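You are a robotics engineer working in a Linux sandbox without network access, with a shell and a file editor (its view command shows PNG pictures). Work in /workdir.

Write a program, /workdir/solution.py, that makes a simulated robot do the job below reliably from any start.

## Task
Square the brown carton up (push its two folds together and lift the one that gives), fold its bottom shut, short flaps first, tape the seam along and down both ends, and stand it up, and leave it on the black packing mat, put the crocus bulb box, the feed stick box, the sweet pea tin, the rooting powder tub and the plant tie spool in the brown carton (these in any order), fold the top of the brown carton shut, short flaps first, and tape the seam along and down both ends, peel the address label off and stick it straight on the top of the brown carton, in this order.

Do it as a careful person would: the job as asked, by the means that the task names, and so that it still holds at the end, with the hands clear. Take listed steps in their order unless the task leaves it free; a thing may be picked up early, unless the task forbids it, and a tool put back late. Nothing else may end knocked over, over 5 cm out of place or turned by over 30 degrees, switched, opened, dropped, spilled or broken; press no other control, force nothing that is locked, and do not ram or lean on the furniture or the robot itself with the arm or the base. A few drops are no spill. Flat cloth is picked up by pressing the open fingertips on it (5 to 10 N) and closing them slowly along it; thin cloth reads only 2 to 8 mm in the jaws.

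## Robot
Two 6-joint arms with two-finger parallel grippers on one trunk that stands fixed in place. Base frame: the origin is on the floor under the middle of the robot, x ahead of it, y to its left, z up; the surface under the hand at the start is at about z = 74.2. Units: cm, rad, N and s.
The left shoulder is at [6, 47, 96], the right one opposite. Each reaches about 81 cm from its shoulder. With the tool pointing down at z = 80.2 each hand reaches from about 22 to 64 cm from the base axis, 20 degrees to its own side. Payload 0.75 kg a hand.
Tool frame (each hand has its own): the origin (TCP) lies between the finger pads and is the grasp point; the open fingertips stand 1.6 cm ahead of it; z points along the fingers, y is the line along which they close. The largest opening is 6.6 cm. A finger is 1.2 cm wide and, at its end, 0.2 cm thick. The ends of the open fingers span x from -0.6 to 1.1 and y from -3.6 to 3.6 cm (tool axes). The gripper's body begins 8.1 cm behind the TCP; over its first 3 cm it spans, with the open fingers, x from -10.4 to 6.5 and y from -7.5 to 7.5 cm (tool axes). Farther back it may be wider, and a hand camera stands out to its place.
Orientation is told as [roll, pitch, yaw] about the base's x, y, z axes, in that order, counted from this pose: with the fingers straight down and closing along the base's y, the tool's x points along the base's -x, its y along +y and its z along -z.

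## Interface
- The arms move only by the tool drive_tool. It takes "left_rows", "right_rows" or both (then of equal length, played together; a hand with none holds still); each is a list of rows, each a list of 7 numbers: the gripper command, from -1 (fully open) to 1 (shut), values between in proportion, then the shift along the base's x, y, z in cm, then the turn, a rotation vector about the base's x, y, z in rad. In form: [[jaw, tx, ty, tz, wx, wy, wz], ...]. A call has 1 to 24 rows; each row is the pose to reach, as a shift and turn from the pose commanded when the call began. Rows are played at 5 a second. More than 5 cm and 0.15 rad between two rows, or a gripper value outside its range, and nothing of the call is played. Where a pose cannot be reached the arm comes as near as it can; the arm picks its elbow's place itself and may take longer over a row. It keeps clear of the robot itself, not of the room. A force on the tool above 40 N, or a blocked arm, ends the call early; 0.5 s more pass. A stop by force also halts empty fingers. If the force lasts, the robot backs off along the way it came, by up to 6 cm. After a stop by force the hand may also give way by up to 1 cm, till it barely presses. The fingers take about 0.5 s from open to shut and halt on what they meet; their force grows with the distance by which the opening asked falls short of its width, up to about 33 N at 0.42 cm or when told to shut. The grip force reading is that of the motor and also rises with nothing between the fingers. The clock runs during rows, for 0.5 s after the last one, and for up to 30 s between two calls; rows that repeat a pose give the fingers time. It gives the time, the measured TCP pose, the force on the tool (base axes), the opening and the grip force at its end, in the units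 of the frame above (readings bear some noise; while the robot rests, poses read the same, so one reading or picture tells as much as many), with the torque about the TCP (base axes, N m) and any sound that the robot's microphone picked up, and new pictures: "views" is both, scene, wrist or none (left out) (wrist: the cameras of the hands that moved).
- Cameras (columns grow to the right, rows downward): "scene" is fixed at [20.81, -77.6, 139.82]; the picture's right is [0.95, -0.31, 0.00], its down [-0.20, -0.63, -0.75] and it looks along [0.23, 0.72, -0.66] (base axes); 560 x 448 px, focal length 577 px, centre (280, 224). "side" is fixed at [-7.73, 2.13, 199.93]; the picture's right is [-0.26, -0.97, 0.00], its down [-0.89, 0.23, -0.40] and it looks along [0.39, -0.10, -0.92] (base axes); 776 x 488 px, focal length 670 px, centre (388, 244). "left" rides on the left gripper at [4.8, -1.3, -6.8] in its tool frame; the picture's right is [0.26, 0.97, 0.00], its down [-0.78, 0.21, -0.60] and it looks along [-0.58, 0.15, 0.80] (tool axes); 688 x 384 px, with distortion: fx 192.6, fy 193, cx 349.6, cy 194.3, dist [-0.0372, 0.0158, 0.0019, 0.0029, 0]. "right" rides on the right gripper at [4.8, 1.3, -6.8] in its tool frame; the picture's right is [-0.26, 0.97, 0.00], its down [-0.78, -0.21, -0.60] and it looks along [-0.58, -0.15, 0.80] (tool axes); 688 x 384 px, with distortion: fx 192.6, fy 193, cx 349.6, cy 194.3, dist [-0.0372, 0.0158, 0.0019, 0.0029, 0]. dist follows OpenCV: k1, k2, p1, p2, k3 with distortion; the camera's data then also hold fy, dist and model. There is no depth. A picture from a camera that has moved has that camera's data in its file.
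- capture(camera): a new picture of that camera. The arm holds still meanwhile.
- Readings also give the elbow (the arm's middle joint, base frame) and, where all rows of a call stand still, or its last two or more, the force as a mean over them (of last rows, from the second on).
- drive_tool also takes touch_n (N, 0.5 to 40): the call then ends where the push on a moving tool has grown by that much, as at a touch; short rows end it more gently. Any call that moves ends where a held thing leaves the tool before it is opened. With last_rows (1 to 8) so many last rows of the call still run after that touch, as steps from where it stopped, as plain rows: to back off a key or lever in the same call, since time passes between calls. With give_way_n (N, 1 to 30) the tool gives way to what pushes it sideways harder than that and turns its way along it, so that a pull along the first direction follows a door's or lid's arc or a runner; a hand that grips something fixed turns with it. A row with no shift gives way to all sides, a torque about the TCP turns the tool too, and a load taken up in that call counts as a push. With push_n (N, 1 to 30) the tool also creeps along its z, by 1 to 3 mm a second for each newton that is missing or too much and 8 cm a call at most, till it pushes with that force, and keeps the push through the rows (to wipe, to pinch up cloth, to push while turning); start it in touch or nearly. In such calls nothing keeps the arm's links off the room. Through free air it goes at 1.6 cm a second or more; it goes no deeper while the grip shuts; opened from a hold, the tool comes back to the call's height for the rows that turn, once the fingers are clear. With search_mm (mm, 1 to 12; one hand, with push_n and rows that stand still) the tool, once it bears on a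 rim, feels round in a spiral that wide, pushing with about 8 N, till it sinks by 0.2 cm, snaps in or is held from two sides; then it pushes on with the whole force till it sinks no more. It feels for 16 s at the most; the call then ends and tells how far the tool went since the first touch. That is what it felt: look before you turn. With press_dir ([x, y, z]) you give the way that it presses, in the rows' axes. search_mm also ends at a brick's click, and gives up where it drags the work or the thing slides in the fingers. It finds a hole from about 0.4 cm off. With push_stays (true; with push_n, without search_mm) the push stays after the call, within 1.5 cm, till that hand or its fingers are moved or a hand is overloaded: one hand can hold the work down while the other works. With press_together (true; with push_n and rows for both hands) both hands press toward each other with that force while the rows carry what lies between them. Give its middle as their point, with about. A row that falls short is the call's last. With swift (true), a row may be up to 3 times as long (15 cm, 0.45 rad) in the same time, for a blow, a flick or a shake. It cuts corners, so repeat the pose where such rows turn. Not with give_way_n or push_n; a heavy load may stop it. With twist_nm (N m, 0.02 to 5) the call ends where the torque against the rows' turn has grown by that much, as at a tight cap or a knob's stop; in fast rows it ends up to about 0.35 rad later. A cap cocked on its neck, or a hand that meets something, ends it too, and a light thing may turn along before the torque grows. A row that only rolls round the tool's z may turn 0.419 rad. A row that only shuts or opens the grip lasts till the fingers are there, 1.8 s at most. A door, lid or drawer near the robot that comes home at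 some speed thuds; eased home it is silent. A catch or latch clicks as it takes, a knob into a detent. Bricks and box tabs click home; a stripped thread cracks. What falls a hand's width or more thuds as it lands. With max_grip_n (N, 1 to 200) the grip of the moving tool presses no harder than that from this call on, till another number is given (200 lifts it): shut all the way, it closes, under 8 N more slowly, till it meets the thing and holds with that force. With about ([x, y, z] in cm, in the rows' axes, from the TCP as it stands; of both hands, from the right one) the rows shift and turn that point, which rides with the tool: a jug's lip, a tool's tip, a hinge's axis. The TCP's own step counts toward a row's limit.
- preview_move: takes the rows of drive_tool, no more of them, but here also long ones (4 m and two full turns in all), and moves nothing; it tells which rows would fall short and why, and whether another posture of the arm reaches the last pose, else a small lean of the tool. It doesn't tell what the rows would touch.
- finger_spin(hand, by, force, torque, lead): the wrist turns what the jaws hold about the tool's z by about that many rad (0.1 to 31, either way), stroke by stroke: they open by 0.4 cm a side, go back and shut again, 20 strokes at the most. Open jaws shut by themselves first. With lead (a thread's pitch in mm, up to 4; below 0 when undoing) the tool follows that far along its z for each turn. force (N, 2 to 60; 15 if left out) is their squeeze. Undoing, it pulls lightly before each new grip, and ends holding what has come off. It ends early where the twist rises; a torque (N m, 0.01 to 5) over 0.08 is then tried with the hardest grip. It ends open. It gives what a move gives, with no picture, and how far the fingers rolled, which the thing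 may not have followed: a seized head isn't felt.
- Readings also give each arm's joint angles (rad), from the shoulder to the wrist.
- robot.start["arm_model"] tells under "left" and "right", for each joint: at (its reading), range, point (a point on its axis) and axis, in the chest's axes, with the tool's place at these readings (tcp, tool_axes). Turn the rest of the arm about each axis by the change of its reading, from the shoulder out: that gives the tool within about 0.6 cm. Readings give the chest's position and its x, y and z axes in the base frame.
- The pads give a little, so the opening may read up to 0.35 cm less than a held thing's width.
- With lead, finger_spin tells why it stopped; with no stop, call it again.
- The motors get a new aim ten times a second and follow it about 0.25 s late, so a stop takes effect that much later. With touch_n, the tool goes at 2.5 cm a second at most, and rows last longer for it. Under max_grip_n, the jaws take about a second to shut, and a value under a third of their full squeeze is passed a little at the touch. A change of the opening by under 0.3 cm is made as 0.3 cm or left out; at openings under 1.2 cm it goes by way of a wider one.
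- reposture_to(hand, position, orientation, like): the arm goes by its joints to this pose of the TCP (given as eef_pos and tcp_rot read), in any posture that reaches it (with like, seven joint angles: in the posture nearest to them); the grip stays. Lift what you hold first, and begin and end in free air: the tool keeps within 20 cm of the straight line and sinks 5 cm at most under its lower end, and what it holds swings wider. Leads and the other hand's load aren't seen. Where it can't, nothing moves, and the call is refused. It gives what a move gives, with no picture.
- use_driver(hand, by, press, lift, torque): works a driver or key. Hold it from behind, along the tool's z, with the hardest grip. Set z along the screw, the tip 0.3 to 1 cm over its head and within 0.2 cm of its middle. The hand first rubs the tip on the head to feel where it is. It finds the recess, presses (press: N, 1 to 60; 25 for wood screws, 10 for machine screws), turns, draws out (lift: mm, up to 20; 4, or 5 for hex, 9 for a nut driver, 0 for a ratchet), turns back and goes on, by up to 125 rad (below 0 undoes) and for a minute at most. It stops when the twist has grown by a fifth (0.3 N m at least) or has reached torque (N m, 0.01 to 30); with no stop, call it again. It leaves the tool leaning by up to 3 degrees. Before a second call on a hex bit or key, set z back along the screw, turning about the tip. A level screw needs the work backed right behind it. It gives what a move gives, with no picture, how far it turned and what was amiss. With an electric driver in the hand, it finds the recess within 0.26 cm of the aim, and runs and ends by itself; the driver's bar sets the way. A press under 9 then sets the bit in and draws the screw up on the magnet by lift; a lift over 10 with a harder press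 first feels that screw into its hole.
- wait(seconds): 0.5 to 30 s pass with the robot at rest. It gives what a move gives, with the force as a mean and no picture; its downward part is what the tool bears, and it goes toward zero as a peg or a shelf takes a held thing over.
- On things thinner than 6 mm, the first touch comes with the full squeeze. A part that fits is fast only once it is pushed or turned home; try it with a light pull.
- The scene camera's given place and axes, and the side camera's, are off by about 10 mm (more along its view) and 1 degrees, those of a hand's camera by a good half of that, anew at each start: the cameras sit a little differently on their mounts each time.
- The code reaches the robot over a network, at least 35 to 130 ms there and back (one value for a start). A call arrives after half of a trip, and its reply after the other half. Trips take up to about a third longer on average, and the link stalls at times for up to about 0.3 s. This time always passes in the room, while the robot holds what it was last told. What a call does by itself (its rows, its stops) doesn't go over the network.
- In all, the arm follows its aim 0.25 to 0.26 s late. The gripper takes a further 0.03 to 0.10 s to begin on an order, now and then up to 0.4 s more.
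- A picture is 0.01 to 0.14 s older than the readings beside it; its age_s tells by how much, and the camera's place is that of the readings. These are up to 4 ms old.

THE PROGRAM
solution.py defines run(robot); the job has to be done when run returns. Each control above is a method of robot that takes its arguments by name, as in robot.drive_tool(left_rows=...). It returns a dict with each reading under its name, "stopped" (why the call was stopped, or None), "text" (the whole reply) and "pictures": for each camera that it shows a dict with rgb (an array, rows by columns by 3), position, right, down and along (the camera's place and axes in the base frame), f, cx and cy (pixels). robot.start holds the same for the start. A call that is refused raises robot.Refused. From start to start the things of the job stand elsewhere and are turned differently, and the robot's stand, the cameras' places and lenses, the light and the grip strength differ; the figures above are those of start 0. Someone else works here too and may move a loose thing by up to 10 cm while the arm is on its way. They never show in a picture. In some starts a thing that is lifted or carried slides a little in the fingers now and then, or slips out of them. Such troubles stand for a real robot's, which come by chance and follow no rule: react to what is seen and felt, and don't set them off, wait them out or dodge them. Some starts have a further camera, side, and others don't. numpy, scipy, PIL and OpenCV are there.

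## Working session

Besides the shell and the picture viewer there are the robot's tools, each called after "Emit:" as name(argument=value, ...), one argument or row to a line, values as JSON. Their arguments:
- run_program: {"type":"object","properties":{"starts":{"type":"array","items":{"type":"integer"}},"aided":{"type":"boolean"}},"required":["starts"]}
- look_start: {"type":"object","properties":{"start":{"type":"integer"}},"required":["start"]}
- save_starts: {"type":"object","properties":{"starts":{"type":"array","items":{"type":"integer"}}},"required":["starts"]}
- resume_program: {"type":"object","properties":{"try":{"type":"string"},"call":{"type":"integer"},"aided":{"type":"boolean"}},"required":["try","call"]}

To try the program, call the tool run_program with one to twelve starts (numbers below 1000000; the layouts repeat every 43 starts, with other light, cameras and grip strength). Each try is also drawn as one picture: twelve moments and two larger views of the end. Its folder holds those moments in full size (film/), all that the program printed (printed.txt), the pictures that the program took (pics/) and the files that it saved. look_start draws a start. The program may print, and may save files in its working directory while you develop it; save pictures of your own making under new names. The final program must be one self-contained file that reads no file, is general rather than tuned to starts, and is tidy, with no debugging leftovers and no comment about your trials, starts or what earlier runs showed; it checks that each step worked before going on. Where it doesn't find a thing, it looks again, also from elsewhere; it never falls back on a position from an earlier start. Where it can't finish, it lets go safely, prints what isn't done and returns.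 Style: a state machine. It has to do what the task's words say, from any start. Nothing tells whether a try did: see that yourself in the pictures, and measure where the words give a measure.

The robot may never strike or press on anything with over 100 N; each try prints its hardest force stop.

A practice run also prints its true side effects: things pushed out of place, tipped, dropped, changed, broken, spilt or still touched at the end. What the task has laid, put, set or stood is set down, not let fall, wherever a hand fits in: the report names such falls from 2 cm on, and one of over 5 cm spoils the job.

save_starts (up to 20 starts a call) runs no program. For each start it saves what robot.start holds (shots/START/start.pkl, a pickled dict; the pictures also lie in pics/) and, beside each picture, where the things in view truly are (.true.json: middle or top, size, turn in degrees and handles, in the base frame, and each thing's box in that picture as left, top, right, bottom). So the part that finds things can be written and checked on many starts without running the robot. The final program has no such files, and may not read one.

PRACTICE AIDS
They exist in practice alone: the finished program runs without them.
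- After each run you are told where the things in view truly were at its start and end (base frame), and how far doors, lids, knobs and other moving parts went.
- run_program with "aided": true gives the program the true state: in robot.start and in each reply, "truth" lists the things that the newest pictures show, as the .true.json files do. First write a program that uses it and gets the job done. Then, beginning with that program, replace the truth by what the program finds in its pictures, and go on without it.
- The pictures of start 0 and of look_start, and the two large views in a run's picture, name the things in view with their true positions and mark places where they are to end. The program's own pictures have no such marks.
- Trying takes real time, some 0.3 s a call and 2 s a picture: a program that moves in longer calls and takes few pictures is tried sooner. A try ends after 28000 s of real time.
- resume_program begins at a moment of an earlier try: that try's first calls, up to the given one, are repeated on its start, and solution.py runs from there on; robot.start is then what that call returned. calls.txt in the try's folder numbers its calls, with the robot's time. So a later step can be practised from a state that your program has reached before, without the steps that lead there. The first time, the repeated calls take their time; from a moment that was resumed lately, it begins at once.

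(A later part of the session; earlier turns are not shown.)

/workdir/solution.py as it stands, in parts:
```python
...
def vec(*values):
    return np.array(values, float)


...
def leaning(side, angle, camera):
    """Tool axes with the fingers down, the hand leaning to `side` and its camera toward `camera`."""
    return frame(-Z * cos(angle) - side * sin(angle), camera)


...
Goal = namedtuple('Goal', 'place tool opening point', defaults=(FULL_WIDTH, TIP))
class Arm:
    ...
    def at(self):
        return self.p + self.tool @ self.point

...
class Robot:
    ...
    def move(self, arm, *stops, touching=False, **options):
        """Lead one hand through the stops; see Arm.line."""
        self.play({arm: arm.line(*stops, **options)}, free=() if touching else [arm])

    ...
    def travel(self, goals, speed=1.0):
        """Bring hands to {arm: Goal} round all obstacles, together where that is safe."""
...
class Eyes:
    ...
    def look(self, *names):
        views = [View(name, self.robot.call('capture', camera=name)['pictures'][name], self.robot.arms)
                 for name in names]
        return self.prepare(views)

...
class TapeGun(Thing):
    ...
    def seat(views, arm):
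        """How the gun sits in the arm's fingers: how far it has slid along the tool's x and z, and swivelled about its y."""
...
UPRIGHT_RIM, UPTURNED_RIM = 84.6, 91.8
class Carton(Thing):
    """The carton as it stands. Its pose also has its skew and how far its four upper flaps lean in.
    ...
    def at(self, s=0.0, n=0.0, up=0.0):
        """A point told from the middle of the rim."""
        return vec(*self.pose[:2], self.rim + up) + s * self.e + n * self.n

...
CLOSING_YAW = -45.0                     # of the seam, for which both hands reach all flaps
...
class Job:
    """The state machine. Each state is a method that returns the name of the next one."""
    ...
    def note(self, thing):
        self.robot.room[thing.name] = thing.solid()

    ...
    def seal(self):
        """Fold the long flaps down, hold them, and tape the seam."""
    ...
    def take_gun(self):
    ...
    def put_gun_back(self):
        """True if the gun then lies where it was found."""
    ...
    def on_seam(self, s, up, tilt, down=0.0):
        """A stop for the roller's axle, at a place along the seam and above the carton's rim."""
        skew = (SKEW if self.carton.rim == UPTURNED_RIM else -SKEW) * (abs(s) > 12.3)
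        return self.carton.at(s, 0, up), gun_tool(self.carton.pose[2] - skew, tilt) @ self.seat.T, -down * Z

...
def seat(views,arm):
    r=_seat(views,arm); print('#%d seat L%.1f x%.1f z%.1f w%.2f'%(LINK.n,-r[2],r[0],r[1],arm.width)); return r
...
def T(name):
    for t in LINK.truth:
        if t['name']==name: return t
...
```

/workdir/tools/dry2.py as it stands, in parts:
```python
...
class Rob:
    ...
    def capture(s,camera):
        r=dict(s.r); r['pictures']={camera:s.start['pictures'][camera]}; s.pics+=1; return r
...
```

```bash
cd /workdir; cat > tmp/guns2.py <<'E'

def ih(tag,cap=True):
    if cap: LINK.capture(camera='right')
    g=T('red tape gun'); R=JOB.right
    if not g: return print('#',tag,'-',end=' ')
    h=(vec(*g['handles'][0])-R.p)@R.tool; c=(vec(*g['centre'])-R.p)@R.tool; d=c-h
    print('#%s x%.1f y%.1f z%.1f L%.1f w%.2f F%.0f'%(tag,h[0],h[1],h[2],np.degrees((d[2]-0.23)/9.35),R.width,LINK.last['right_gripper_force']),end=' ')
_regrip=Job.regrip
def regrip(self):
    if STATE=='x_guns': ih('b')
    _regrip(self)
    if STATE=='x_guns': ih('a',False)
Job.regrip=regrip
def x_guns(self):
    global QUIET
    QUIET=2
    robot,left,right=self.robot,self.left,self.right
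    c=self.carton=Carton(UPRIGHT_RIM,(*self.spot[:2],CLOSING_YAW-3,-2.5,90,90,90,90))
    robot.travel({left:Goal(c.at(-5,0,4),leaning(-c.e,48,-Z))}); robot.move(left,(c.at(-5,0,0.55),)); self.note(c)
    for self.k in range(5):
        try:
            self.take_gun(); ih('UP')
            robot.travel({right:Goal(*self.on_seam(16,4,-10)[:2],0,right.point)})
            r=self.gun.seat(self.eyes.look('left'),right); ih('LOOK'); print('seen x%.1f z%.1f L%.1f'%(r[0],r[1],-r[2]))
        except Failed as e: print('\n#fail',e)
        for _ in range(2):
            with suppress(Failed):
                if self.in_hand: self.put_gun_back()
    return 'done'
_sv=Job.survey
def survey(self):
    _sv(self); return 'x_guns'
Job.survey=survey
def x_seal(self):
    try: self.seal()
    except Failed as e: print('#fail',e)
    return 'done'
E
./mk -r 218_start160 seal:0 FIRST=x_seal SIDE=1 QUIET=0 ARMS=r tmp/guns2.py; head -c 600 runs/218_start160/printed.txt; tail -c 400 runs/218_start160/solution.py | head -c 10; grep -n "^SIDE\|^QUIET" runs/218_start160/solution.py
```

```text
218_start160 170; 20:52:36 42:F8.6/7.5@41,L6.1 54:F8.9/6.8@57,L6.2 66:F9.6/7.0@71,L6.2 78:F10.8/7.7@86,L6.1 90:F12.0/11.4@88,L6.2
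 seal: the tape does not stick to an end wall
 pack: the feed stick box has moved
 90:F12.0/10.9@90,L5.2
 seal: the tape does not stick to an end wall
 seal: the tape does not stick to an end wall
 seal: the tape does not stick to an end wall
 end #1160 t1947 real 1471
back.extra2309:SIDE=1
2310:QUIET=1
```

Emit:
resume_program(
  try="218_start160",
  call=170,
  aided=true,
)

```text
start 160: the program ran to its end; ended at 339 s after 42 calls; force stops 0; side effects: sw carton back bottom is still touched; sw carton front bottom is still touched; picture: runs/219_start160/film.png
truly, at the start (base frame, cm): brown carton middle [43.5, 0.5, 74.4], turned -90.0 degrees; black packing mat top [43.5, -7.0, 74.2], turned 90.0 degrees; crocus bulb box middle [33.9, 31.4, 76.0], turned 103.0 degrees; brown carton inside top [39.0, 0.5, 82.0], turned -90.0 degrees; feed stick box middle [61.5, 7.4, 75.3], turned 82.0 degrees; sweet pea tin middle [53.8, 21.5, 75.1], turned -87.0 degrees; rooting powder tub middle [60.6, -4.6, 76.1], turned -166.0 degrees; plant tie spool middle [62.4, 21.8, 76.0], turned -41.0 degrees; address label middle [66.5, -17.0, 81.5], turned -90.0 degrees; cream windowsill pot middle [46.0, -74.0, 79.0], turned -75.0 degrees; slate windowsill pot middle [45.5, -88.0, 79.0], turned -75.0 degrees; hanging planter middle [62.0, 41.0, 121.1], turned 90.0 degrees; terracotta windowsill pot middle [60.0, -74.0, 79.0], turned -75.0 degrees; brown carton left bottom flap middle [35.0, 4.0, 75.0], turned to 0.0 degrees (shut 90.0, open 0.0); brown carton left wall middle [43.5, 4.0, 75.0], turned to 2.0 degrees (shut 90.0, open 0.0); brown carton front bottom flap middle [34.6, 0.5, 74.4], turned to 0.0 degrees (shut 90.0, open 0.0)
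truly, at the end (base frame, cm): brown carton middle [45.1, -5.6, 86.8], turned 136.0 degrees; black packing mat top [43.5, -7.0, 74.2], turned 90.0 degrees; crocus bulb box middle [33.9, 31.4, 76.0], turned 103.0 degrees; brown carton inside top [39.8, -11.2, 91.3], turned 136.0 degrees; feed stick box middle [55.2, 36.0, 75.2], turned 167.0 degrees; sweet pea tin middle [53.8, 21.5, 75.1], turned -87.0 degrees; rooting powder tub middle [43.2, 24.3, 76.0], turned -128.0 degrees; plant tie spool middle [62.4, 21.8, 76.0], turned -41.0 degrees; address label middle [66.5, -17.0, 81.5], turned -90.0 degrees; brown carton right bottom flap middle [34.2, -5.9, 91.1], turned to 95.9 degrees (shut 90.0, open 0.0); brown carton back bottom flap middle [36.7, -13.5, 91.9], turned to 90.5 degrees (shut 90.0, open 0.0); brown carton front bottom flap middle [42.5, -8.4, 91.9], turned to 90.4 degrees (shut 90.0, open 0.0); brown carton right wall middle [31.5, -3.2, 86.8], turned to 87.7 degrees (shut 90.0, open 0.0); brown carton back wall middle [34.0, -16.3, 86.8], turned to 92.3 degrees (shut 90.0, open 0.0); brown carton left bottom flap middle [45.0, -16.0, 91.2], turned to 95.2 degrees (shut 90.0, open 0.0); brown carton right top flap middle [31.6, -3.2, 78.3], turned to -0.0 degrees (shut 90.0, open 0.0)
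truly, parts that move: brown carton left bottom flap turns from 90 (shut) to 0 (open) degrees: 0 at the start, 0 to 159.8 on the way, 95.2 at the end; brown carton left wall turns from 90 (shut) to 0 (open) degrees: 2 at the start, 2 to 135 on the way, 87.6 at the end; brown carton front bottom flap turns from 90 (shut) to 0 (open) degrees: 0 at the start, -0.8 to 90.5 on the way, 90.4 at the end; brown carton right bottom flap turns from 90 (shut) to 0 (open) degrees: -0 at the start, -0 to 159.6 on the way, 95.9 at the end; brown carton back bottom flap turns from 90 (shut) to 0 (open) degrees: 0 at the start, -2.2 to 90.5 on the way, 90.5 at the end; brown carton right wall turns from 90 (shut) to 0 (open) degrees: 2 at the start, 2 to 135 on the way, 87.7 at the end; brown carton back wall turns from 90 (shut) to 0 (open) degrees: 178 at the start, 45 to 178 on the way, 92.3 at the end; brown carton left top flap turns from 90 (shut) to 0 (open) degrees: 0 at the start, 0 to 0 on the way, 0 at the end
21:23:47 18:F6.3/6.8@11,L5.8 30:F8.3/7.4@28,L6.1 42:F8.6/7.3@42,L6.1 54:F8.9/6.6@58,L6.2 66:F9.5/6.9@71,L6.2 78:F10.8/7.7@86,L6.1 90:F12.0/11.2@89,L6.1
 end #212 t339 real 58
```

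Emit:
run_program(
  starts=[167,165,158,170],
  aided=true,
)

```text
start 167: the program ran to its end; ended at 276 s after 164 calls; force stops 0; side effects: none; picture: runs/220_start167/film.png
truly, at the start (base frame, cm): brown carton middle [38.5, 0.5, 74.4], turned -90.0 degrees; black packing mat top [38.5, -7.0, 74.2], turned 90.0 degrees; crocus bulb box middle [42.2, 19.1, 76.1], turned 167.0 degrees; brown carton inside top [34.0, 0.5, 82.0], turned -90.0 degrees; feed stick box middle [40.1, 32.0, 75.2], turned 94.0 degrees; sweet pea tin middle [56.8, 1.0, 75.2], turned -118.0 degrees; rooting powder tub middle [51.4, 30.5, 76.0], turned -148.0 degrees; plant tie spool middle [54.8, 9.7, 76.2], turned -179.0 degrees; address label middle [61.5, -17.0, 81.5], turned -90.0 degrees; hanging planter middle [57.0, 41.0, 121.1], turned 90.0 degrees; brown carton back bottom flap middle [29.6, -14.5, 75.3], turned to 0.0 degrees (shut 90.0, open 0.0); brown carton back wall middle [38.5, -14.5, 75.3], turned to 178.0 degrees (shut 90.0, open 0.0); brown carton front bottom flap middle [29.6, 0.5, 74.4], turned to 0.0 degrees (shut 90.0, open 0.0); brown carton back top flap middle [47.4, -14.5, 75.3], turned to 0.0 degrees (shut 90.0, open 0.0); brown carton left bottom flap middle [30.0, 4.0, 75.0], turned to 0.0 degrees (shut 90.0, open 0.0); brown carton left wall middle [38.5, 4.0, 75.0], turned to 2.0 degrees (shut 90.0, open 0.0)
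truly, at the end (base frame, cm): brown carton middle [38.5, 0.5, 74.4], turned -90.0 degrees; black packing mat top [38.5, -7.0, 74.2], turned 90.0 degrees; crocus bulb box middle [42.2, 19.1, 76.1], turned 167.0 degrees; brown carton inside top [34.0, 0.5, 82.0], turned -90.0 degrees; feed stick box middle [40.1, 32.0, 75.2], turned 94.0 degrees; sweet pea tin middle [56.8, 1.0, 75.2], turned -118.0 degrees; rooting powder tub middle [51.4, 30.5, 76.0], turned -148.0 degrees; plant tie spool middle [54.8, 9.7, 76.2], turned -179.0 degrees; address label middle [61.5, -17.0, 81.5], turned -90.0 degrees; brown carton front bottom flap middle [29.6, 0.5, 74.4], turned to 0.0 degrees (shut 90.0, open 0.0); brown carton back bottom flap middle [29.6, -14.5, 75.3], turned to 0.0 degrees (shut 90.0, open 0.0); brown carton left bottom flap middle [30.0, 4.0, 75.0], turned to 0.0 degrees (shut 90.0, open 0.0); brown carton back wall middle [38.5, -14.5, 75.3], turned to 178.0 degrees (shut 90.0, open 0.0); brown carton left wall middle [38.5, 4.0, 75.0], turned to 2.0 degrees (shut 90.0, open 0.0); red tape gun middle [42.8, -36.0, 76.9], turned 4.0 degrees; brown carton right bottom flap middle [30.0, -18.0, 74.6], turned to -0.0 degrees (shut 90.0, open 0.0)
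truly, parts that move: brown carton back bottom flap turns from 90 (shut) to 0 (open) degrees: 0 at the start, 0 to 0 on the way, 0 at the end; brown carton back wall turns from 90 (shut) to 0 (open) degrees: 178 at the start, 178 to 178 on the way, 178 at the end; brown carton front bottom flap turns from 90 (shut) to 0 (open) degrees: 0 at the start, 0 to 0 on the way, 0 at the end; brown carton back top flap turns from 90 (shut) to 0 (open) degrees: 0 at the start, 0 to 0 on the way, 0 at the end; brown carton left bottom flap turns from 90 (shut) to 0 (open) degrees: 0 at the start, 0 to 0 on the way, 0 at the end; brown carton left wall turns from 90 (shut) to 0 (open) degrees: 2 at the start, 2 to 2 on the way, 2 at the end; brown carton left top flap turns from 90 (shut) to 0 (open) degrees: 0 at the start, 0 to 0 on the way, 0 at the end; brown carton right bottom flap turns from 90 (shut) to 0 (open) degrees: -0 at the start, -0 to -0 on the way, -0 at the end
21:25:16 end #164 t276 real 233

start 165: the program ran to its end; ended at 273 s after 160 calls; force stops 0; side effects: none; picture: runs/220_start165/film.png
truly, at the start (base frame, cm): brown carton middle [35.0, -3.2, 74.4], turned -81.0 degrees; black packing mat top [43.5, -12.0, 74.2], turned 90.0 degrees; crocus bulb box middle [35.4, 14.9, 76.0], turned 157.0 degrees; brown carton inside top [30.6, -3.9, 82.0], turned -81.0 degrees; feed stick box middle [52.8, 25.2, 75.2], turned -72.0 degrees; sweet pea tin middle [51.0, 12.7, 75.2], turned -90.0 degrees; rooting powder tub middle [60.0, -11.6, 76.1], turned 49.0 degrees; plant tie spool middle [61.1, -3.5, 76.1], turned -57.0 degrees; address label middle [65.3, -24.4, 81.5], turned -79.0 degrees; brown carton left wall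 middle [34.5, 0.2, 75.0], turned to 2.0 degrees (shut 90.0, open 0.0); brown carton left top flap middle [42.9, 1.5, 75.0], turned to 0.0 degrees (shut 90.0, open 0.0); brown carton left bottom flap middle [26.1, -1.0, 75.0], turned to 0.0 degrees (shut 90.0, open 0.0); brown carton back wall middle [37.2, -18.1, 75.3], turned to 178.0 degrees (shut 90.0, open 0.0); brown carton back bottom flap middle [28.4, -19.4, 75.3], turned to 0.0 degrees (shut 90.0, open 0.0); brown carton front top flap middle [43.8, -1.9, 74.4], turned to 0.0 degrees (shut 90.0, open 0.0); brown carton right wall middle [37.7, -21.6, 74.6], turned to 2.0 degrees (shut 90.0, open 0.0)
truly, at the end (base frame, cm): black packing mat top [43.5, -12.0, 74.2], turned 90.0 degrees; crocus bulb box middle [35.4, 14.9, 76.0], turned 157.0 degrees; brown carton inside top [30.6, -3.9, 82.0], turned -81.0 degrees; feed stick box middle [52.8, 25.2, 75.2], turned -72.0 degrees; sweet pea tin middle [51.0, 12.7, 75.2], turned -90.0 degrees; rooting powder tub middle [60.0, -11.6, 76.1], turned 49.0 degrees; plant tie spool middle [61.1, -3.5, 76.1], turned -57.0 degrees; address label middle [65.3, -24.4, 81.5], turned -79.0 degrees; brown carton left wall middle [34.5, 0.2, 75.0], turned to 2.0 degrees (shut 90.0, open 0.0); brown carton front top flap middle [43.8, -1.9, 74.4], turned to 0.0 degrees (shut 90.0, open 0.0); brown carton front bottom flap middle [26.2, -4.6, 74.4], turned to 0.0 degrees (shut 90.0, open 0.0); brown carton left top flap middle [42.9, 1.5, 75.0], turned to 0.0 degrees (shut 90.0, open 0.0); brown carton left bottom flap middle [26.1, -1.0, 75.0], turned to 0.0 degrees (shut 90.0, open 0.0); brown carton back wall middle [37.2, -18.1, 75.3], turned to 178.0 degrees (shut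 90.0, open 0.0); red tape gun middle [44.9, -41.9, 76.9], turned 1.0 degrees; brown carton back top flap middle [46.0, -16.7, 75.3], turned to 0.0 degrees (shut 90.0, open 0.0)
truly, parts that move: brown carton left wall turns from 90 (shut) to 0 (open) degrees: 2 at the start, 2 to 2 on the way, 2 at the end; brown carton left top flap turns from 90 (shut) to 0 (open) degrees: 0 at the start, 0 to 0 on the way, 0 at the end; brown carton left bottom flap turns from 90 (shut) to 0 (open) degrees: 0 at the start, 0 to 0 on the way, 0 at the end; brown carton back wall turns from 90 (shut) to 0 (open) degrees: 178 at the start, 178 to 178 on the way, 178 at the end; brown carton back bottom flap turns from 90 (shut) to 0 (open) degrees: 0 at the start, 0 to 0 on the way, 0 at the end; brown carton front top flap turns from 90 (shut) to 0 (open) degrees: 0 at the start, 0 to 0 on the way, 0 at the end; brown carton right wall turns from 90 (shut) to 0 (open) degrees: 2 at the start, 2 to 2 on the way, 2 at the end; brown carton right bottom flap turns from 90 (shut) to 0 (open) degrees: -0 at the start, -0 to -0 on the way, -0 at the end
21:25:16 end #160 t272 real 232

start 158: the program ran to its end; ended at 287 s after 167 calls; force stops 0; side effects: none; picture: runs/220_start158/film.png
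truly, at the start (base frame, cm): brown carton middle [38.5, -4.5, 74.4], turned -90.0 degrees; black packing mat top [38.5, -12.0, 74.2], turned 90.0 degrees; crocus bulb box middle [30.5, 13.3, 76.1], turned -5.0 degrees; brown carton inside top [34.0, -4.5, 82.0], turned -90.0 degrees; feed stick box middle [45.8, 27.0, 75.2], turned -102.0 degrees; sweet pea tin middle [32.6, 25.3, 75.1], turned -45.0 degrees; rooting powder tub middle [57.2, 12.5, 76.0], turned 71.0 degrees; plant tie spool middle [56.3, -8.6, 76.0], turned -112.0 degrees; address label middle [61.5, -22.0, 81.5], turned -90.0 degrees; cream windowsill pot middle [41.0, -79.0, 79.0], turned -75.0 degrees; brown carton left bottom flap middle [30.0, -1.0, 75.0], turned to 0.0 degrees (shut 90.0, open 0.0); brown carton left wall middle [38.5, -1.0, 75.0], turned to 2.0 degrees (shut 90.0, open 0.0); slate windowsill pot middle [40.5, -93.0, 79.0], turned -75.0 degrees; terracotta windowsill pot middle [55.0, -79.0, 79.0], turned -75.0 degrees; brown carton front bottom flap middle [29.6, -4.5, 74.4], turned to 0.0 degrees (shut 90.0, open 0.0); brown carton left top flap middle [47.0, -1.0, 75.0], turned to 0.0 degrees (shut 90.0, open 0.0)
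truly, at the end (base frame, cm): brown carton middle [38.5, -4.5, 74.4], turned -90.0 degrees; black packing mat top [38.5, -12.0, 74.2], turned 90.0 degrees; crocus bulb box middle [30.5, 13.3, 76.1], turned -5.0 degrees; brown carton inside top [34.0, -4.5, 82.0], turned -90.0 degrees; feed stick box middle [45.8, 27.0, 75.2], turned -102.0 degrees; sweet pea tin middle [32.6, 25.3, 75.1], turned -45.0 degrees; rooting powder tub middle [57.2, 12.5, 76.0], turned 71.0 degrees; plant tie spool middle [56.3, -8.6, 76.0], turned -112.0 degrees; address label middle [61.5, -22.0, 81.5], turned -90.0 degrees; brown carton front bottom flap middle [29.6, -4.5, 74.4], turned to 0.0 degrees (shut 90.0, open 0.0); brown carton left bottom flap middle [30.0, -1.0, 75.0], turned to 0.0 degrees (shut 90.0, open 0.0); brown carton left wall middle [38.5, -1.0, 75.0], turned to 2.0 degrees (shut 90.0, open 0.0); red tape gun middle [43.3, -40.9, 76.9], turned 2.0 degrees; brown carton back bottom flap middle [29.6, -19.5, 75.3], turned to 0.0 degrees (shut 90.0, open 0.0); brown carton back wall middle [38.5, -19.5, 75.3], turned to 178.0 degrees (shut 90.0, open 0.0); brown carton left top flap middle [47.0, -1.0, 75.0], turned to 0.0 degrees (shut 90.0, open 0.0)
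truly, parts that move: brown carton left bottom flap turns from 90 (shut) to 0 (open) degrees: 0 at the start, 0 to 0 on the way, 0 at the end; brown carton left wall turns from 90 (shut) to 0 (open) degrees: 2 at the start, 2 to 2 on the way, 2 at the end; brown carton front bottom flap turns from 90 (shut) to 0 (open) degrees: 0 at the start, 0 to 0 on the way, 0 at the end; brown carton left top flap turns from 90 (shut) to 0 (open) degrees: 0 at the start, 0 to 0 on the way, 0 at the end; brown carton back bottom flap turns from 90 (shut) to 0 (open) degrees: 0 at the start, 0 to 0 on the way, 0 at the end; brown carton back wall turns from 90 (shut) to 0 (open) degrees: 178 at the start, 178 to 178 on the way, 178 at the end; brown carton right bottom flap turns from 90 (shut) to 0 (open) degrees: -0 at the start, -0 to -0 on the way, -0 at the end; brown carton right wall turns from 90 (shut) to 0 (open) degrees: 2 at the start, 2 to 2 on the way, 2 at the end
21:25:16 end #167 t287 real 234

start 170: the program ran to its end; ended at 291 s after 166 calls; force stops 0; side effects: none; picture: runs/220_start170/film.png
truly, at the start (base frame, cm): brown carton middle [39.9, -6.7, 74.4], turned -110.0 degrees; black packing mat top [38.5, -12.0, 74.2], turned 90.0 degrees; crocus bulb box middle [31.4, 28.7, 76.0], turned -75.0 degrees; brown carton inside top [35.7, -5.2, 82.0], turned -110.0 degrees; feed stick box middle [39.8, 18.3, 75.2], turned -87.0 degrees; sweet pea tin middle [52.8, 22.1, 75.1], turned 162.0 degrees; rooting powder tub middle [29.7, 18.3, 76.0], turned -88.0 degrees; plant tie spool middle [56.1, 12.3, 76.0], turned -142.0 degrees; address label middle [57.7, -25.3, 81.5], turned -82.0 degrees; hanging planter middle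 [57.0, 36.0, 121.1], turned 90.0 degrees; brown carton left bottom flap middle [33.1, -0.5, 75.0], turned to 0.0 degrees (shut 90.0, open 0.0); brown carton front bottom flap middle [31.5, -3.6, 74.4], turned to 0.0 degrees (shut 90.0, open 0.0); brown carton left wall middle [41.1, -3.4, 75.0], turned to 2.0 degrees (shut 90.0, open 0.0); brown carton back bottom flap middle [26.3, -17.7, 75.3], turned to 0.0 degrees (shut 90.0, open 0.0); brown carton back wall middle [34.7, -20.8, 75.3], turned to 178.0 degrees (shut 90.0, open 0.0); brown carton left top flap middle [49.1, -6.4, 75.0], turned to 0.0 degrees (shut 90.0, open 0.0)
truly, at the end (base frame, cm): brown carton middle [39.9, -6.7, 74.4], turned -110.0 degrees; black packing mat top [38.5, -12.0, 74.2], turned 90.0 degrees; crocus bulb box middle [31.4, 28.7, 76.0], turned -75.0 degrees; brown carton inside top [35.7, -5.2, 82.0], turned -110.0 degrees; feed stick box middle [39.8, 18.3, 75.2], turned -87.0 degrees; sweet pea tin middle [52.8, 22.1, 75.1], turned 162.0 degrees; rooting powder tub middle [29.7, 18.3, 76.0], turned -88.0 degrees; plant tie spool middle [56.1, 12.3, 76.0], turned -142.0 degrees; address label middle [57.7, -25.3, 81.5], turned -82.0 degrees; brown carton front bottom flap middle [31.5, -3.6, 74.4], turned to 0.0 degrees (shut 90.0, open 0.0); brown carton left bottom flap middle [33.1, -0.5, 75.0], turned to 0.0 degrees (shut 90.0, open 0.0); brown carton left wall middle [41.1, -3.4, 75.0], turned to 2.0 degrees (shut 90.0, open 0.0); red tape gun middle [42.3, -43.9, 76.9], turned 1.0 degrees; brown carton back bottom flap middle [26.3, -17.7, 75.3], turned to 0.0 degrees (shut 90.0, open 0.0); brown carton back wall middle [34.7, -20.8, 75.3], turned to 178.0 degrees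 (shut 90.0, open 0.0); brown carton left top flap middle [49.1, -6.4, 75.0], turned to 0.0 degrees (shut 90.0, open 0.0)
truly, parts that move: brown carton left bottom flap turns from 90 (shut) to 0 (open) degrees: 0 at the start, 0 to 0 on the way, 0 at the end; brown carton front bottom flap turns from 90 (shut) to 0 (open) degrees: 0 at the start, 0 to 0 on the way, 0 at the end; brown carton left wall turns from 90 (shut) to 0 (open) degrees: 2 at the start, 2 to 2 on the way, 2 at the end; brown carton back bottom flap turns from 90 (shut) to 0 (open) degrees: 0 at the start, 0 to 0 on the way, 0 at the end; brown carton back wall turns from 90 (shut) to 0 (open) degrees: 178 at the start, 178 to 178 on the way, 178 at the end; brown carton left top flap turns from 90 (shut) to 0 (open) degrees: 0 at the start, 0 to 0 on the way, 0 at the end; brown carton back top flap turns from 90 (shut) to 0 (open) degrees: 0 at the start, 0 to 0 on the way, 0 at the end; brown carton front top flap turns from 90 (shut) to 0 (open) degrees: 0 at the start, 0 to 0 on the way, 0 at the end
21:25:16 end #166 t291 real 238
```

```bash
cd /workdir; grep -v "#flap" runs/219_start160/log.txt | cut -c1-200 | tail -22; for s in 167 165 158 170; do echo "--- $s"; tr '\n' ' ' < runs/220_start$s/log.txt | sed -E 's/#[0-9]+ see tape gun (\[[^]]*\]) q[0-9.]+ moved [0-9.]+ (None|\([^)]*\))/G\1/g; s/ +/ /g; s/#b/\n#b/g' | cut -c1-330; echo; done
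```

```text
== #170 t278 r0 x_seal
#181 right down r[-0.3 -0.4 -0.3] F[ 0 -2 13] w6.6 _[45.1 -5.8 86.8] y136 t90 bbf90 bw92 fbf1 ftf1 lbf95 lw87 rbf95
18:F6.3/6.8@11,L5.8 30:F8.3/7.4@28,L6.1 42:F8.6/7.3@42,L6.1 54:F8.9/6.6@58,L6.2 66:F9.5/6.9@71,L6.2 78:F10.8/7.7@86,L6.1 90:F12.0/11.2@89,L6.1
#190 down r[-0.3 -0.4 -0.4] F[-1 -1 14] w6.6 _[45.  -5.8 86.8] y136 t90 bbf90 bw92 fbf90 lbf95 lw87 rbf95 rw87
#194 held r[-0.  -0.1 -0.2] F[5 5 0] w6.6 _[45.1 -5.7 86.8] y136 t90 bbf90 bw92 fbf90 lbf95 lw87 rbf96 rw87
#198 see carton [ 39.7 -10.5 -44.6   1.1  90.   90.  102.2  90. ] q1.3 moved 0.2 carton off [ 0.5 -0.4  0.6]_[45.1 -5.7 86.8] y136 t90 bbf90 bw92 fbf90 lbf95 rbf95 rtf0 rw87
#202 see tape gun [ 66.2 -41.5   0.7] q0.4 moved 4.5 None
#203 see tape gun [ 66.  -40.7   2.1] q0.4 moved 4.1 None
#203 see tape gun [ 66.2 -42.4 -69.2] q0.0 moved 4.9 None
#205 see tape gun [ 66.3 -41.1   1.7] q0.4 moved 4.5 None
#206 see tape gun [ 63.6 -40.1   4.1] q0.6 moved 1.6 None
#206 see tape gun [ 66.6 -44.2 -67.8] q0.0 moved 6.3 None
#208 see tape gun [ 66.6 -40.9  11.6] q0.1 moved 4.7 None
#209 see tape gun [ 66.3 -40.9   1.6] q0.3 moved 4.4 None
#209 see tape gun [  66.   -41.4 -116. ] q0.0 moved 4.3 None
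#211 see tape gun [ 66.2 -41.2   1.3] q0.3 moved 4.4 None
#212 see tape gun [ 66.1 -39.9   3.8] q0.4 moved 4.0 None
#212 see tape gun [ 68.4 -42.9 -64.6] q0.0 moved 7.0 None
#fail the tape gun is not to be seen
end #212 t339 real 58
--- 167
== #0 t0 r0 survey == #28 t26 r98 x_guns G[ 57.9 -39.9 4.8] 
#b x-4.7 y0.2 z-1.6 L-0.3 w2.09 F33 #a x-4.3 y0.6 z-3.1 L-0.8 w1.77 F33 #UP x-4.3 y0.4 z-3.2 L-0.0 w1.74 F33 #LOOK x-4.1 y0.3 z-3.1 L0.1 w1.71 F33 seen x0.0 z-2.6 L0.4 G[ 57.7 -41.2 1.3] G[ 57.8 -41.2 1.2] 
#b x-4.7 y0.3 z-1.5 L-1.6 w2.17 F33 #a x-4.6 y0.7 z-2.0 L-2.7 w2.00 F33 #UP x-4.5 y0.5 z-2.0 L-2.1 w1.88 F33 #LOOK x-4.3 y0.5 z-2.0 L-2.0 w1.88 F33 seen x0.0 z-1.6 L-1.2 G[ 58. -40.5 4.4] G[ 58.1 -40.5 4.4] 
#b x-4.8 y0.3 z-1.4 L-1.7 w2.17 F32 #a x-4.6 y0.7 z-1.5 L-4.3 w2.06 F33 #UP x-4.6 y0.5 z-1.5 L-4.3 w2.00 F33 #LOOK x-4.3 y0.4 z-1.5 L-3.6 w2.00 F33 seen x-0.0 z-1.3 L-3.1 G[ 58.5 -40.2 5.7] G[ 58.5 -40.2 5.8] 
#b x-4.7 y0.2 z-1.6 L-1.0 w2.09 F33 #a x-4.4 y0.6 z-3.3 L-0.1 w1.74 F33 #UP x-4.3 y0.4 z-3.4 L0.6 w1.71 F33 #LOOK x-4.1 y0.3 z-3.3 L0.0 w1.71 F34 seen x0.0 z-2.6 L0.2 G[ 57.5 -40.3 2.7] G[ 57.6 -40.3 2.6] 
#b x-4.7 y0.3 z-1.7 L-0.3 w2.09 F33 #a x-4.4 y0.6 z-3.0 L-0.9 w1.80 F33 #UP x-4.3 y0.4 z-3.1 L0.1 w1.74 F33 #LOOK x-4.2 y0.4 z-3.1 L-0.1 w1.74 F33 seen x0.0 z-2.5 L-0.1 G[ 57.9 -40.2 4. ] end #164 t276 real 233 

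--- 165
== #0 t0 r0 survey == #28 t26 r99 x_guns G[ 58.7 -45.8 1.3] 
#b x-4.5 y-0.3 z-0.9 L-0.7 w2.17 F32 #a x-4.4 y0.0 z-1.0 L-4.7 w2.05 F33 #UP x-4.3 y-0.1 z-1.0 L-4.1 w1.98 F33 #LOOK x-4.5 y-0.2 z-0.9 L-4.5 w1.98 F33 seen x0.0 z-1.3 L-3.1 G[ 58.8 -46.7 1.1] G[ 58.9 -46.8 0.9] 
#b x-4.5 y-0.2 z-0.8 L-1.9 w2.17 F32 #a x-4.3 y0.1 z-1.4 L-4.4 w1.95 F33 #UP x-4.2 y-0.1 z-1.6 L-3.2 w1.89 F33 #LOOK x-4.5 y-0.1 z-1.5 L-3.2 w1.89 F33 seen x0.0 z-1.7 L-1.8 G[ 58.9 -47.2 -0.1] G[ 58.9 -47.1 0.1] 
#b x-4.4 y-0.4 z-0.9 L-0.1 w2.11 F33 #a x-4.3 y-0.1 z-1.9 L-0.4 w1.89 F34 #UP x-4.3 y-0.3 z-2.0 L-0.6 w1.86 F33 #LOOK x-4.4 y-0.3 z-1.9 L-0.8 w1.86 F33 seen x-0.0 z-2.0 L-1.6 G[ 58.8 -45.9 1.8] G[ 58.8 -45.9 1.8] 
#b x-4.5 y-0.2 z-0.8 L-2.0 w2.17 F33 #a x-4.3 y-0.0 z-1.6 L-3.9 w1.86 F33 #UP x-4.2 y-0.1 z-1.6 L-3.7 w1.86 F32 #LOOK x-4.4 y-0.1 z-1.6 L-3.7 w1.86 F33 seen x-0.0 z-1.7 L-2.2 G[ 58.6 -46.7 -1.2] G[ 58.6 -46.7 -1.3] 
#b x-4.5 y-0.3 z-0.8 L-2.0 w2.17 F33 #a x-4.4 y0.1 z-1.0 L-4.7 w2.05 F32 #UP x-4.4 y-0.1 z-1.0 L-4.7 w1.98 F33 #LOOK x-4.5 y-0.1 z-1.0 L-4.5 w1.98 F33 seen x-0.1 z-1.2 L-3.3 G[ 58.6 -46.9 0.7] end #160 t272 real 232 

--- 158
== #0 t0 r0 survey == #28 t29 r99 x_guns G[ 57.7 -44.8 4.6] 
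#b x-4.4 y0.4 z-1.8 L-0.4 w2.08 F33 #a x-4.4 y0.8 z-2.3 L-2.0 w1.95 F33 #UP x-4.3 y0.5 z-2.3 L-1.8 w1.85 F33 #LOOK x-4.0 y0.3 z-2.3 L-2.2 w1.85 F33 seen x0.0 z-1.7 L-2.1 G[ 57.7 -45.4 2.4] G[ 57.7 -45.4 2.4] 
#b x-4.5 y0.4 z-1.7 L-0.5 w2.01 F33 #a x-4.4 y0.7 z-2.3 L-2.7 w1.91 F33 #UP x-4.4 y0.4 z-2.3 L-2.7 w1.85 F33 #LOOK x-4.2 y0.3 z-2.3 L-2.7 w1.85 F33 seen x0.0 z-1.8 L-2.8 G[ 57.4 -45.7 0.2] G[ 57.5 -45.7 0.1] 
#b x-4.5 y0.3 z-1.7 L-0.2 w2.08 F33 #a x-4.9 y1.0 z-1.1 L-3.8 w2.28 F33 #UP x-4.8 y0.6 z-1.2 L-2.9 w2.18 F33 #LOOK x-4.6 y0.2 z-1.2 L-3.0 w2.18 F33 seen x-0.3 z-0.7 L-2.5 G[ 57.9 -44.2 7.2] G[ 57.9 -44.2 7.3] 
#b x-4.5 y0.4 z-1.7 L-0.2 w2.08 F33 #a x-4.4 y0.6 z-2.2 L-3.2 w1.91 F33 #UP x-4.4 y0.5 z-2.2 L-3.3 w1.85 F33 #LOOK x-4.2 y0.3 z-2.2 L-3.2 w1.85 F33 seen x0.0 z-1.8 L-3.3 G[ 57.9 -45.4 2.5] G[ 57.9 -45.4 2.5] 
#b x-4.5 y0.4 z-1.7 L0.2 w2.08 F33 #a x-4.1 y1.3 z-1.2 L-6.6 w2.38 F33 #UP x-4.2 y0.5 z-1.3 L-7.2 w1.98 F33 #LOOK x-3.9 y0.4 z-1.3 L-6.8 w1.98 F33 seen x0.0 z-1.1 L-5.6 G[ 57.9 -45.8 1.5] end #167 t287 real 234 

--- 170
== #0 t0 r0 survey == #28 t28 r100 x_guns G[ 56.1 -48.6 0.1] 
#b x-4.9 y0.0 z-0.9 L-0.9 w2.18 F33 #a x-5.1 y0.3 z-0.9 L0.1 w2.22 F33 #UP x-5.1 y0.0 z-1.0 L1.7 w2.18 F33 #LOOK x-5.1 y-0.0 z-1.1 L1.8 w2.18 F33 seen x-0.9 z-0.7 L2.5 G[ 56. -47.7 1.9] G[ 56. -47.7 2. ] 
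#b x-4.5 y-0.1 z-0.9 L-1.1 w2.10 F33 #a x-4.3 y0.2 z-2.7 L-0.2 w1.78 F33 #UP x-4.2 y0.0 z-2.8 L1.6 w1.73 F33 #LOOK x-4.1 y-0.1 z-2.9 L2.0 w1.71 F33 seen x-0.0 z-2.5 L1.6 G[ 55.8 -48.9 0.1] G[ 55.8 -48.9 0. ] 
#b x-4.6 y0.0 z-0.9 L-1.7 w2.18 F33 #a x-4.4 y0.3 z-1.5 L-2.7 w2.00 F33 #UP x-4.3 y0.1 z-1.6 L-1.7 w1.89 F34 #LOOK x-4.3 y0.0 z-1.6 L-1.7 w1.89 F33 seen x-0.2 z-1.6 L-0.0 G[ 56. -48.5 2.1] G[ 56. -48.5 2.1] 
#b x-4.5 y-0.1 z-1.0 L-0.3 w2.10 F33 #a x-4.3 y0.2 z-2.2 L-0.5 w1.86 F33 #UP x-4.4 y0.0 z-2.2 L-0.5 w1.82 F33 #LOOK x-4.3 y-0.0 z-2.2 L-0.3 w1.82 F34 seen x-0.1 z-2.1 L-0.2 G[ 56. -48.9 -0.8] G[ 56. -48.9 -0.8] 
#b x-4.4 y-0.2 z-0.9 L-1.9 w2.10 F34 #a x-4.2 y0.1 z-2.9 L-0.1 w1.71 F33 #UP x-4.2 y0.1 z-2.9 L0.4 w1.68 F33 #LOOK x-4.1 y-0.0 z-2.9 L0.1 w1.68 F33 seen x-0.0 z-2.8 L0.8 G[ 56.3 -49.1 0.5] end #166 t291 real 238 
```

```bash
cd /workdir; ls runs/219_start160 runs/219_start160/pics | tr '\n' ' '; python3 - <<'E'
import cv2,numpy as np,glob
fs=sorted(glob.glob('runs/219_start160/pics/*_right.png'))[-4:]+sorted(glob.glob('runs/218_start160/pics/230_right.png'))+sorted(glob.glob('runs/219_start160/pics/*_scene.png'))[-1:]
print(fs)
ims=[cv2.resize(cv2.imread(f),(688,384)) for f in fs]
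cv2.imwrite('tmp/a.png',np.vstack([np.hstack(ims[:2]),np.hstack(ims[2:4]),np.hstack(ims[4:6])]))
E
cat src/50_vision.py; sed -n 1,92p src/60_things.py
```

```text
runs/219_start160: calls.txt film film.png fit198_carton.png fit202_tape.png fit203_tape.png fit205_tape.png fit206_tape.png fit208_tape.png fit209_tape.png fit211_tape.png fit212_tape.png log.txt pics printed.txt solution.py states.pkl times.pkl  runs/219_start160/pics: 199_side.json 199_side.png 228_right.json 228_right.png 229_scene.json 229_scene.png 230_side.json 230_side.png 234_right.json 234_right.png 235_scene.json 235_scene.png 237_right.json 237_right.png 238_scene.json 238_scene.png 240_right.json 240_right.png 241_scene.json 241_scene.png 243_right.json 243_right.png 244_scene.json 244_scene.png ['runs/219_start160/pics/234_right.png', 'runs/219_start160/pics/237_right.png', 'runs/219_start160/pics/240_right.png', 'runs/219_start160/pics/243_right.png', 'runs/218_start160/pics/230_right.png', 'runs/219_start160/pics/244_scene.png']
# ---------------------------------------------------------------------------- vision

COLOURS = {
    'table': [(123, 137, 110), (150, 166, 135), (100, 112, 92), (72, 84, 66), (168, 174, 148)],
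    'twine': [(78, 117, 69), (50, 76, 40), (94, 145, 85), (130, 195, 115)],
    'dark': [(90, 94, 98), (60, 60, 62), (28, 28, 28), (138, 144, 152), (115, 114, 114), (70, 76, 90)],
    'pale': [(238, 242, 240), (212, 226, 238), (192, 190, 180), (160, 158, 150), (222, 220, 208)],
    'card': [(239, 209, 162), (207, 179, 139), (243, 236, 190), (220, 208, 171), (175, 142, 105),
             (140, 112, 80), (105, 83, 60), (205, 165, 118), (72, 56, 40), (255, 254, 210), (255, 254, 230)],
    'tape': [(205, 146, 65), (229, 168, 88), (164, 112, 50), (238, 187, 108), (120, 80, 34)],
    'yellow': [(130, 115, 48), (179, 159, 62), (235, 222, 105), (235, 234, 152), (210, 195, 85)],
    'red': [(200, 78, 71), (235, 95, 84), (220, 114, 110), (229, 143, 142), (150, 60, 52), (255, 160, 155),
            (255, 190, 185), (255, 212, 208)],
    'purple': [(143, 116, 185), (162, 126, 214), (99, 78, 133), (74, 56, 100), (197, 176, 226)],
    'blue': [(93, 134, 206), (59, 88, 141), (141, 174, 224), (50, 75, 118)],
}
LEVELS = 48


def colour_table():
    """For each of LEVELS^3 colours, how likely it is each of the named ones."""
    def lab(rgb):
        return cv2.cvtColor(np.float32(rgb)[None] / 255, cv2.COLOR_RGB2Lab)[0] * np.float32([0.5, 1, 1])
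    steps = (np.arange(LEVELS) + 0.5) * 256 / LEVELS
    grid = lab(np.stack(np.meshgrid(steps, steps, steps, indexing='ij'), -1).reshape(-1, 3))
    distances = np.array([np.linalg.norm(grid[:, None] - lab(samples), axis=2).min(1) for samples in COLOURS.values()])
    odds = np.exp((distances.min(0) - distances) / 1.5)
    return dict(zip(COLOURS, odds / odds.sum(0)))


LIKELY = colour_table()


def colour_cast(views):
    """Gains that give the table, the greenest large thing in one camera's views, its usual hue."""
    grid = np.stack(np.meshgrid(np.arange(28, 60.0), np.arange(-50, 45.0), [TABLE_Z]), -1).reshape(-1, 3)
    colours = np.vstack([view.sample(cv2.blur(view.rgb, (5, 5)), grid)[0] for view in views]) + 1.0
    colours = colours[(colours[:, 1] > 70) & (colours[:, 1] < 190)]
    if len(colours) < 50:
        return np.ones(3)
    green = np.log(colours) @ [-0.5, 1, -0.5]
    gains = COLOURS['table'][0] / np.median(colours[green > np.quantile(green, 0.6)], 0)
    return gains / gains[1]


def evidence(view, palette):
    """For each pixel how well it fits the palette {colour: -1 to 1}; colours not named count -1."""
    if view.colours is None:
        rgb = cv2.GaussianBlur(view.rgb, (0, 0), 0.7)
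        levels = np.minimum(rgb * np.where(np.maximum(rgb, rgb[..., 1:2]) < 250, view.gains, 1) * (LEVELS / 256), LEVELS - 1)
        view.colours = levels.astype(int) @ [LEVELS ** 2, LEVELS, 1]
    return sum(LIKELY[name] * palette.get(name, -1) for name in COLOURS)[view.colours]


class Silhouettes:
    """Sums one view's evidence over outlines, for many candidate poses at a time, in square cm."""

    def __init__(self, view, palette, on_bench):
        self.view = view
        rays = view.own_rays(np.stack(np.meshgrid(*map(np.arange, view.size[::-1])), -1))
        world = rays @ view.axes.T
        before_wall = world[..., 0] * (view.place[2] - TABLE_Z) < -world[..., 2] * (BACK_WALL - view.place[0])
        weight = rays[..., 2] ** 3 / view.matrix[0, 0] ** 2 * (view.open & before_wall if on_bench else view.inside)
        self.sums = [np.pad(np.cumsum(image, 1), ((0, 0), (1, 1))) for image in (weight * evidence(view, palette), weight)]

    def __call__(self, faces, rows_wanted, layers=1):
        """faces: candidates x faces x 4 corners x 3. Gives the evidence and, if asked, the area in view."""
        height, width = self.view.size
        corners = self.view.homogeneous(faces)
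        top, bottom = 0, height
        if corners[..., 2].min() > 0.5:
            v = corners[..., 1] / corners[..., 2]
            top, bottom = int(np.clip(v.min(), 0, height)), int(np.clip(v.max() + 1, 0, height))
        stride = max(1, (bottom - top) // rows_wanted)
        rows = np.arange(top + stride // 2, bottom, stride)
        lines = np.cross(corners, np.roll(corners, -1, 2))
        lines *= np.sign((lines[:, :, :1] * corners[:, :, 2:3]).sum(-1, keepdims=True))
        a, b, c = np.moveaxis(lines, (3, 2), (0, 1))[:, :, :, None]
        a = np.where(np.abs(a) < 1e-6, 1e-6, a)
        cuts = np.float32(-b / a) * np.float32(rows)[:, None] + np.float32(0.5 - c / a)
        starts = np.where(a > 0, cuts, 0).max(0).clip(0, width)
        ends = np.sort(np.where(a < 0, cuts, width).min(0).clip(starts, width))
        starts = np.sort(starts)
        starts[..., 1:] = np.maximum(starts[..., 1:], ends[..., :-1])
        limits = np.stack([ends, starts])
        index = limits.astype(int)
        share, index = limits - index, index + rows[:, None] * (width + 2)
        scale = stride * norm(faces.mean((0, 1, 2)) - self.view.place) ** 2
        totals = [(sums.take(index) * (1 - share) + sums.take(index + 1) * share).sum((2, 3)) for sums in self.sums[:layers]]
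        return np.array([(total[0] - total[1]) * scale for total in totals])


BACK_WALL = 82.0


def fit(views, palettes, shapes, guess, spread, on_bench=True, rounds=16):
    """Fit a model's outlines to the views by the cross-entropy method.

    shapes(candidates) gives the faces of each part of the model; palettes has the parts' colours.
    Returns the best candidate, by how much each part then stands out (0 to 1), and its area in view.
    """
    parts = [[Silhouettes(view, palette, on_bench) for view in views] for palette in palettes]
    guess, spread, rng = vec(*guess), vec(*spread), np.random.default_rng(0)
    count = 16 + 8 * len(guess)
    weights = np.log(count // 4 + 0.5) - np.log(np.arange(count // 4) + 1)
    weights /= weights.sum()
    mean, scatter = np.zeros(len(guess)), np.eye(len(guess))
    for turn in range(rounds):
        noise = rng.normal(size=(count * (3 if turn == 0 else 1) // 2, len(guess))) @ np.linalg.cholesky(scatter).T
        tries = mean + np.vstack([noise, -noise])
        scores = sum(judge(faces, 30 + 8 * turn)[0] for judges, faces in zip(parts, shapes(guess + tries * spread))
                     for judge in judges) - 0.15 * (tries ** 2).sum(1)
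        steps = tries[np.argsort(-scores)[:len(weights)]] - mean
        mean, scatter = mean + weights @ steps, 0.3 * scatter + 0.7 * (steps.T * weights) @ steps
    best = guess + mean * spread
    contrasts, areas = [], []
    for judges, faces in zip(parts, shapes(best[None])):
        grown = np.concatenate([faces + 1.2 * azimuth(angle) for angle in range(0, 360, 60)], 1)
        inner, outer = (sum(judge(outline, 200, 2)[:, 0] for judge in judges) for outline in (faces, grown))
        contrasts.append((inner[0] / (inner[1] + 1) - (outer[0] - inner[0]) / (outer[1] - inner[1] + 1)) / 2)
        areas.append(inner[1])
    return best, np.array(contrasts), np.array(areas)


def likely_places(views, palettes, heights, size, box, taken, count):
    """The free places in box (x0, x1, y0, y1) round which, seen from above, most of the colours show."""
    xs, ys = np.arange(box[0], box[1], 0.5), np.arange(box[2], box[3], 0.5)
    score = 0
    for palette, z in zip(palettes, heights):
        grid = np.stack(np.meshgrid(xs, ys, [z], indexing='ij'), -1).reshape(-1, 3)
        total, seen = np.zeros(len(grid)), np.full(len(grid), 0.5)
        for view in views:
            values, visible = view.sample(evidence(view, {max(palette, key=palette.get): 1}), grid)
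            total[visible] += values + 1
            seen[visible] += 1
        for solid in taken:
            total[solid.distance(grid * [1, 1, 0] + (TABLE_Z + 0.6) * Z) < 0.5] = 0
        score = score + np.log(cv2.GaussianBlur((total / seen).reshape(len(xs), -1), (0, 0), size / 1.5) + 0.02)
    places = []
    for _ in range(count):
        i, j = np.unravel_index(score.argmax(), score.shape)
        places.append(vec(xs[i], ys[j]))
        score[np.hypot(xs[:, None] - xs[i], ys - ys[j]) < size] = -np.inf
    return places


def block(x, y, z):
    """The six faces of a box with the given ranges."""
    ring = ((0, 0), (0, 1), (1, 1), (1, 0))
    return np.array([[(x[k], y[i], z[j]) for i, j in ring] for k in (0, 1)]
                    + [[(x[i], y[k], z[j]) for i, j in ring] for k in (0, 1)]
                    + [[(x[i], y[j], z[k]) for i, j in ring] for k in (0, 1)], float)


def drum(radius, z, sides=8):
    """Faces that cover an upright cylinder with the range z."""
    rim = np.array([azimuth(360 * k / sides) for k in range(sides)]) * radius * (1 + 1.6 / sides ** 2)
    half = sides // 2
    return np.array([rim[[k, k + 1, -k - 2, -k - 1]] + height * Z for k in range(half - 1) for height in z]
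                    + [rim[[k, k + half, k + half, k]] + np.outer(np.repeat(z, 2), Z) for k in range(half)])


def posed(faces, poses):
    """Faces (one set, or one for each pose) turned and shifted by poses (x, y, yaw, ...)."""
    x, y, yaw = (poses[:, k, None, None] for k in range(3))
    u, v, w = np.moveaxis(faces, -1, 0)
    return np.stack([x + cos(yaw) * u - sin(yaw) * v, y + sin(yaw) * u + cos(yaw) * v, w + 0 * x], -1)


# ---------------------------------------------------------------------------- the things

CARD = dict(card=1, tape=1, yellow=0)
ROLLER = vec(18.6, 3.36, 0)             # of the tape gun, from where its handle is held, in tool axes


class Thing:
    """A thing made of parts (palette, faces in its own axes), and the pose (x, y, yaw) it was last seen at."""

    slack = (8,)                        # degrees of doubt in its angles for each cm in its place

    def __init__(self, name, size, parts, period=180.0, middle=(0, 0), least=0.4):
        self.name, self.size, self.period, self.middle, self.least = name, vec(*size), period, vec(*middle, 0), least
        self.palettes, self.faces = zip(*parts)
        self.pose, self.base, self.least_area = None, TABLE_Z, 0.4 * size[0] * size[1]
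        if not period:
            self.slack = (0,)

    @property
    def axes(self):
        return about(Z, self.pose[2])

    @property
    def place(self):
        return vec(*self.pose[:3], self.base)

    @property
    def flat(self):
        return self.size[2] < 2

    @property
    def centre(self):
        return vec(*self.pose[:2], self.base + self.size[2] / 2) + self.axes @ self.middle

    def shapes(self, poses):
        return [posed(faces + self.base * Z, poses) for faces in self.faces]

    def solid(self):
        return Solid(self.centre, self.size, self.axes, round=not self.period)

    def refine(self, views, guess, spread, judge=min, **options):
        """The pose near the guess that fits best, and how well: above 1 if it is the thing.

        `judge` picks the part that counts; on the carton that is the last, which has the thing's own colour.
        """
        pose, contrasts, areas = fit(views, self.palettes, self.shapes, guess, spread * vec(1, 1, *self.slack), **options)
        marks = contrasts / self.least
        return pose, min(marks[-1] if self.base > MAT_Z else judge(marks), areas.max() / self.least_area)

    def track(self, views, guess=None, spread=1.0, **options):
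        """Look for the thing near a guess, by default where it was; True if it is seen there."""
        pose, quality = self.refine(views, self.pose if guess is None else guess, spread, **options)
        if quality > 1:
            self.take(pose)
        return quality > 1

    def take(self, pose):
        self.pose = pose

    def find(self, views, box, taken=()):
        """Look for the thing anywhere in the box (x0, x1, y0, y1), except on the taken solids."""
        if self.faces[0] is None:
            guesses = [self.pose + np.pad(way, (0, len(self.pose) - 2)) for way in product((-7, 0, 7), repeat=2)]
            best = max((self.refine(views, guess, 2, rounds=8) for guess in guesses), key=lambda result: result[1])
            return self.track(views, best[0])
        heights = [self.base + faces[..., 2].max() for faces in self.faces]
        best = (None, 0.0)
        for place in likely_places(views, self.palettes, heights, min(self.size[:2]), box, taken, 3):
            for yaw in np.arange(0, self.period or 1, 60):
                trial = self.refine(views, (*(place - about(Z, yaw)[:2] @ self.middle), yaw), 2, rounds=8)
                best = max(best, trial, key=lambda result: result[1])
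            if best[1] > 1.3:
                break
        return best[1] > 0.5 and self.track(views, (*best[0][:2], wrap(best[0][2], self.period or 1)), 0.6)


def printed_box(name, colour, size):
    faces = block((-size[0] / 2, size[0] / 2), (-size[1] / 2, size[1] / 2), (0, size[2]))
    return Thing(name, size, [({colour: 1, 'pale': 1, 'dark': 0}, faces), ({colour: 1}, faces)], least=0.18)


def goods():
    """What goes into the carton, in the order of packing."""
    return [printed_box('feed stick box', 'yellow', (10, 4.5, 2.4)),
            printed_box('crocus bulb box', 'purple', (9, 5.5, 4)),
            printed_box('sweet pea tin', 'blue', (7.5, 5, 2.2)),
            Thing('rooting powder tub', (4.4, 4.4, 4), [(dict(red=1), drum(2.2, (3.2, 4)))], period=0),
            Thing('plant tie spool', (4.5, 4.5, 4), [(dict(card=1), drum(2.25, (3.7, 4))),
                                                     (dict(twine=1), drum(2.0, (0.3, 3.7)))], period=0, least=(0.25, 0.08))]


class TapeGun(Thing):
```

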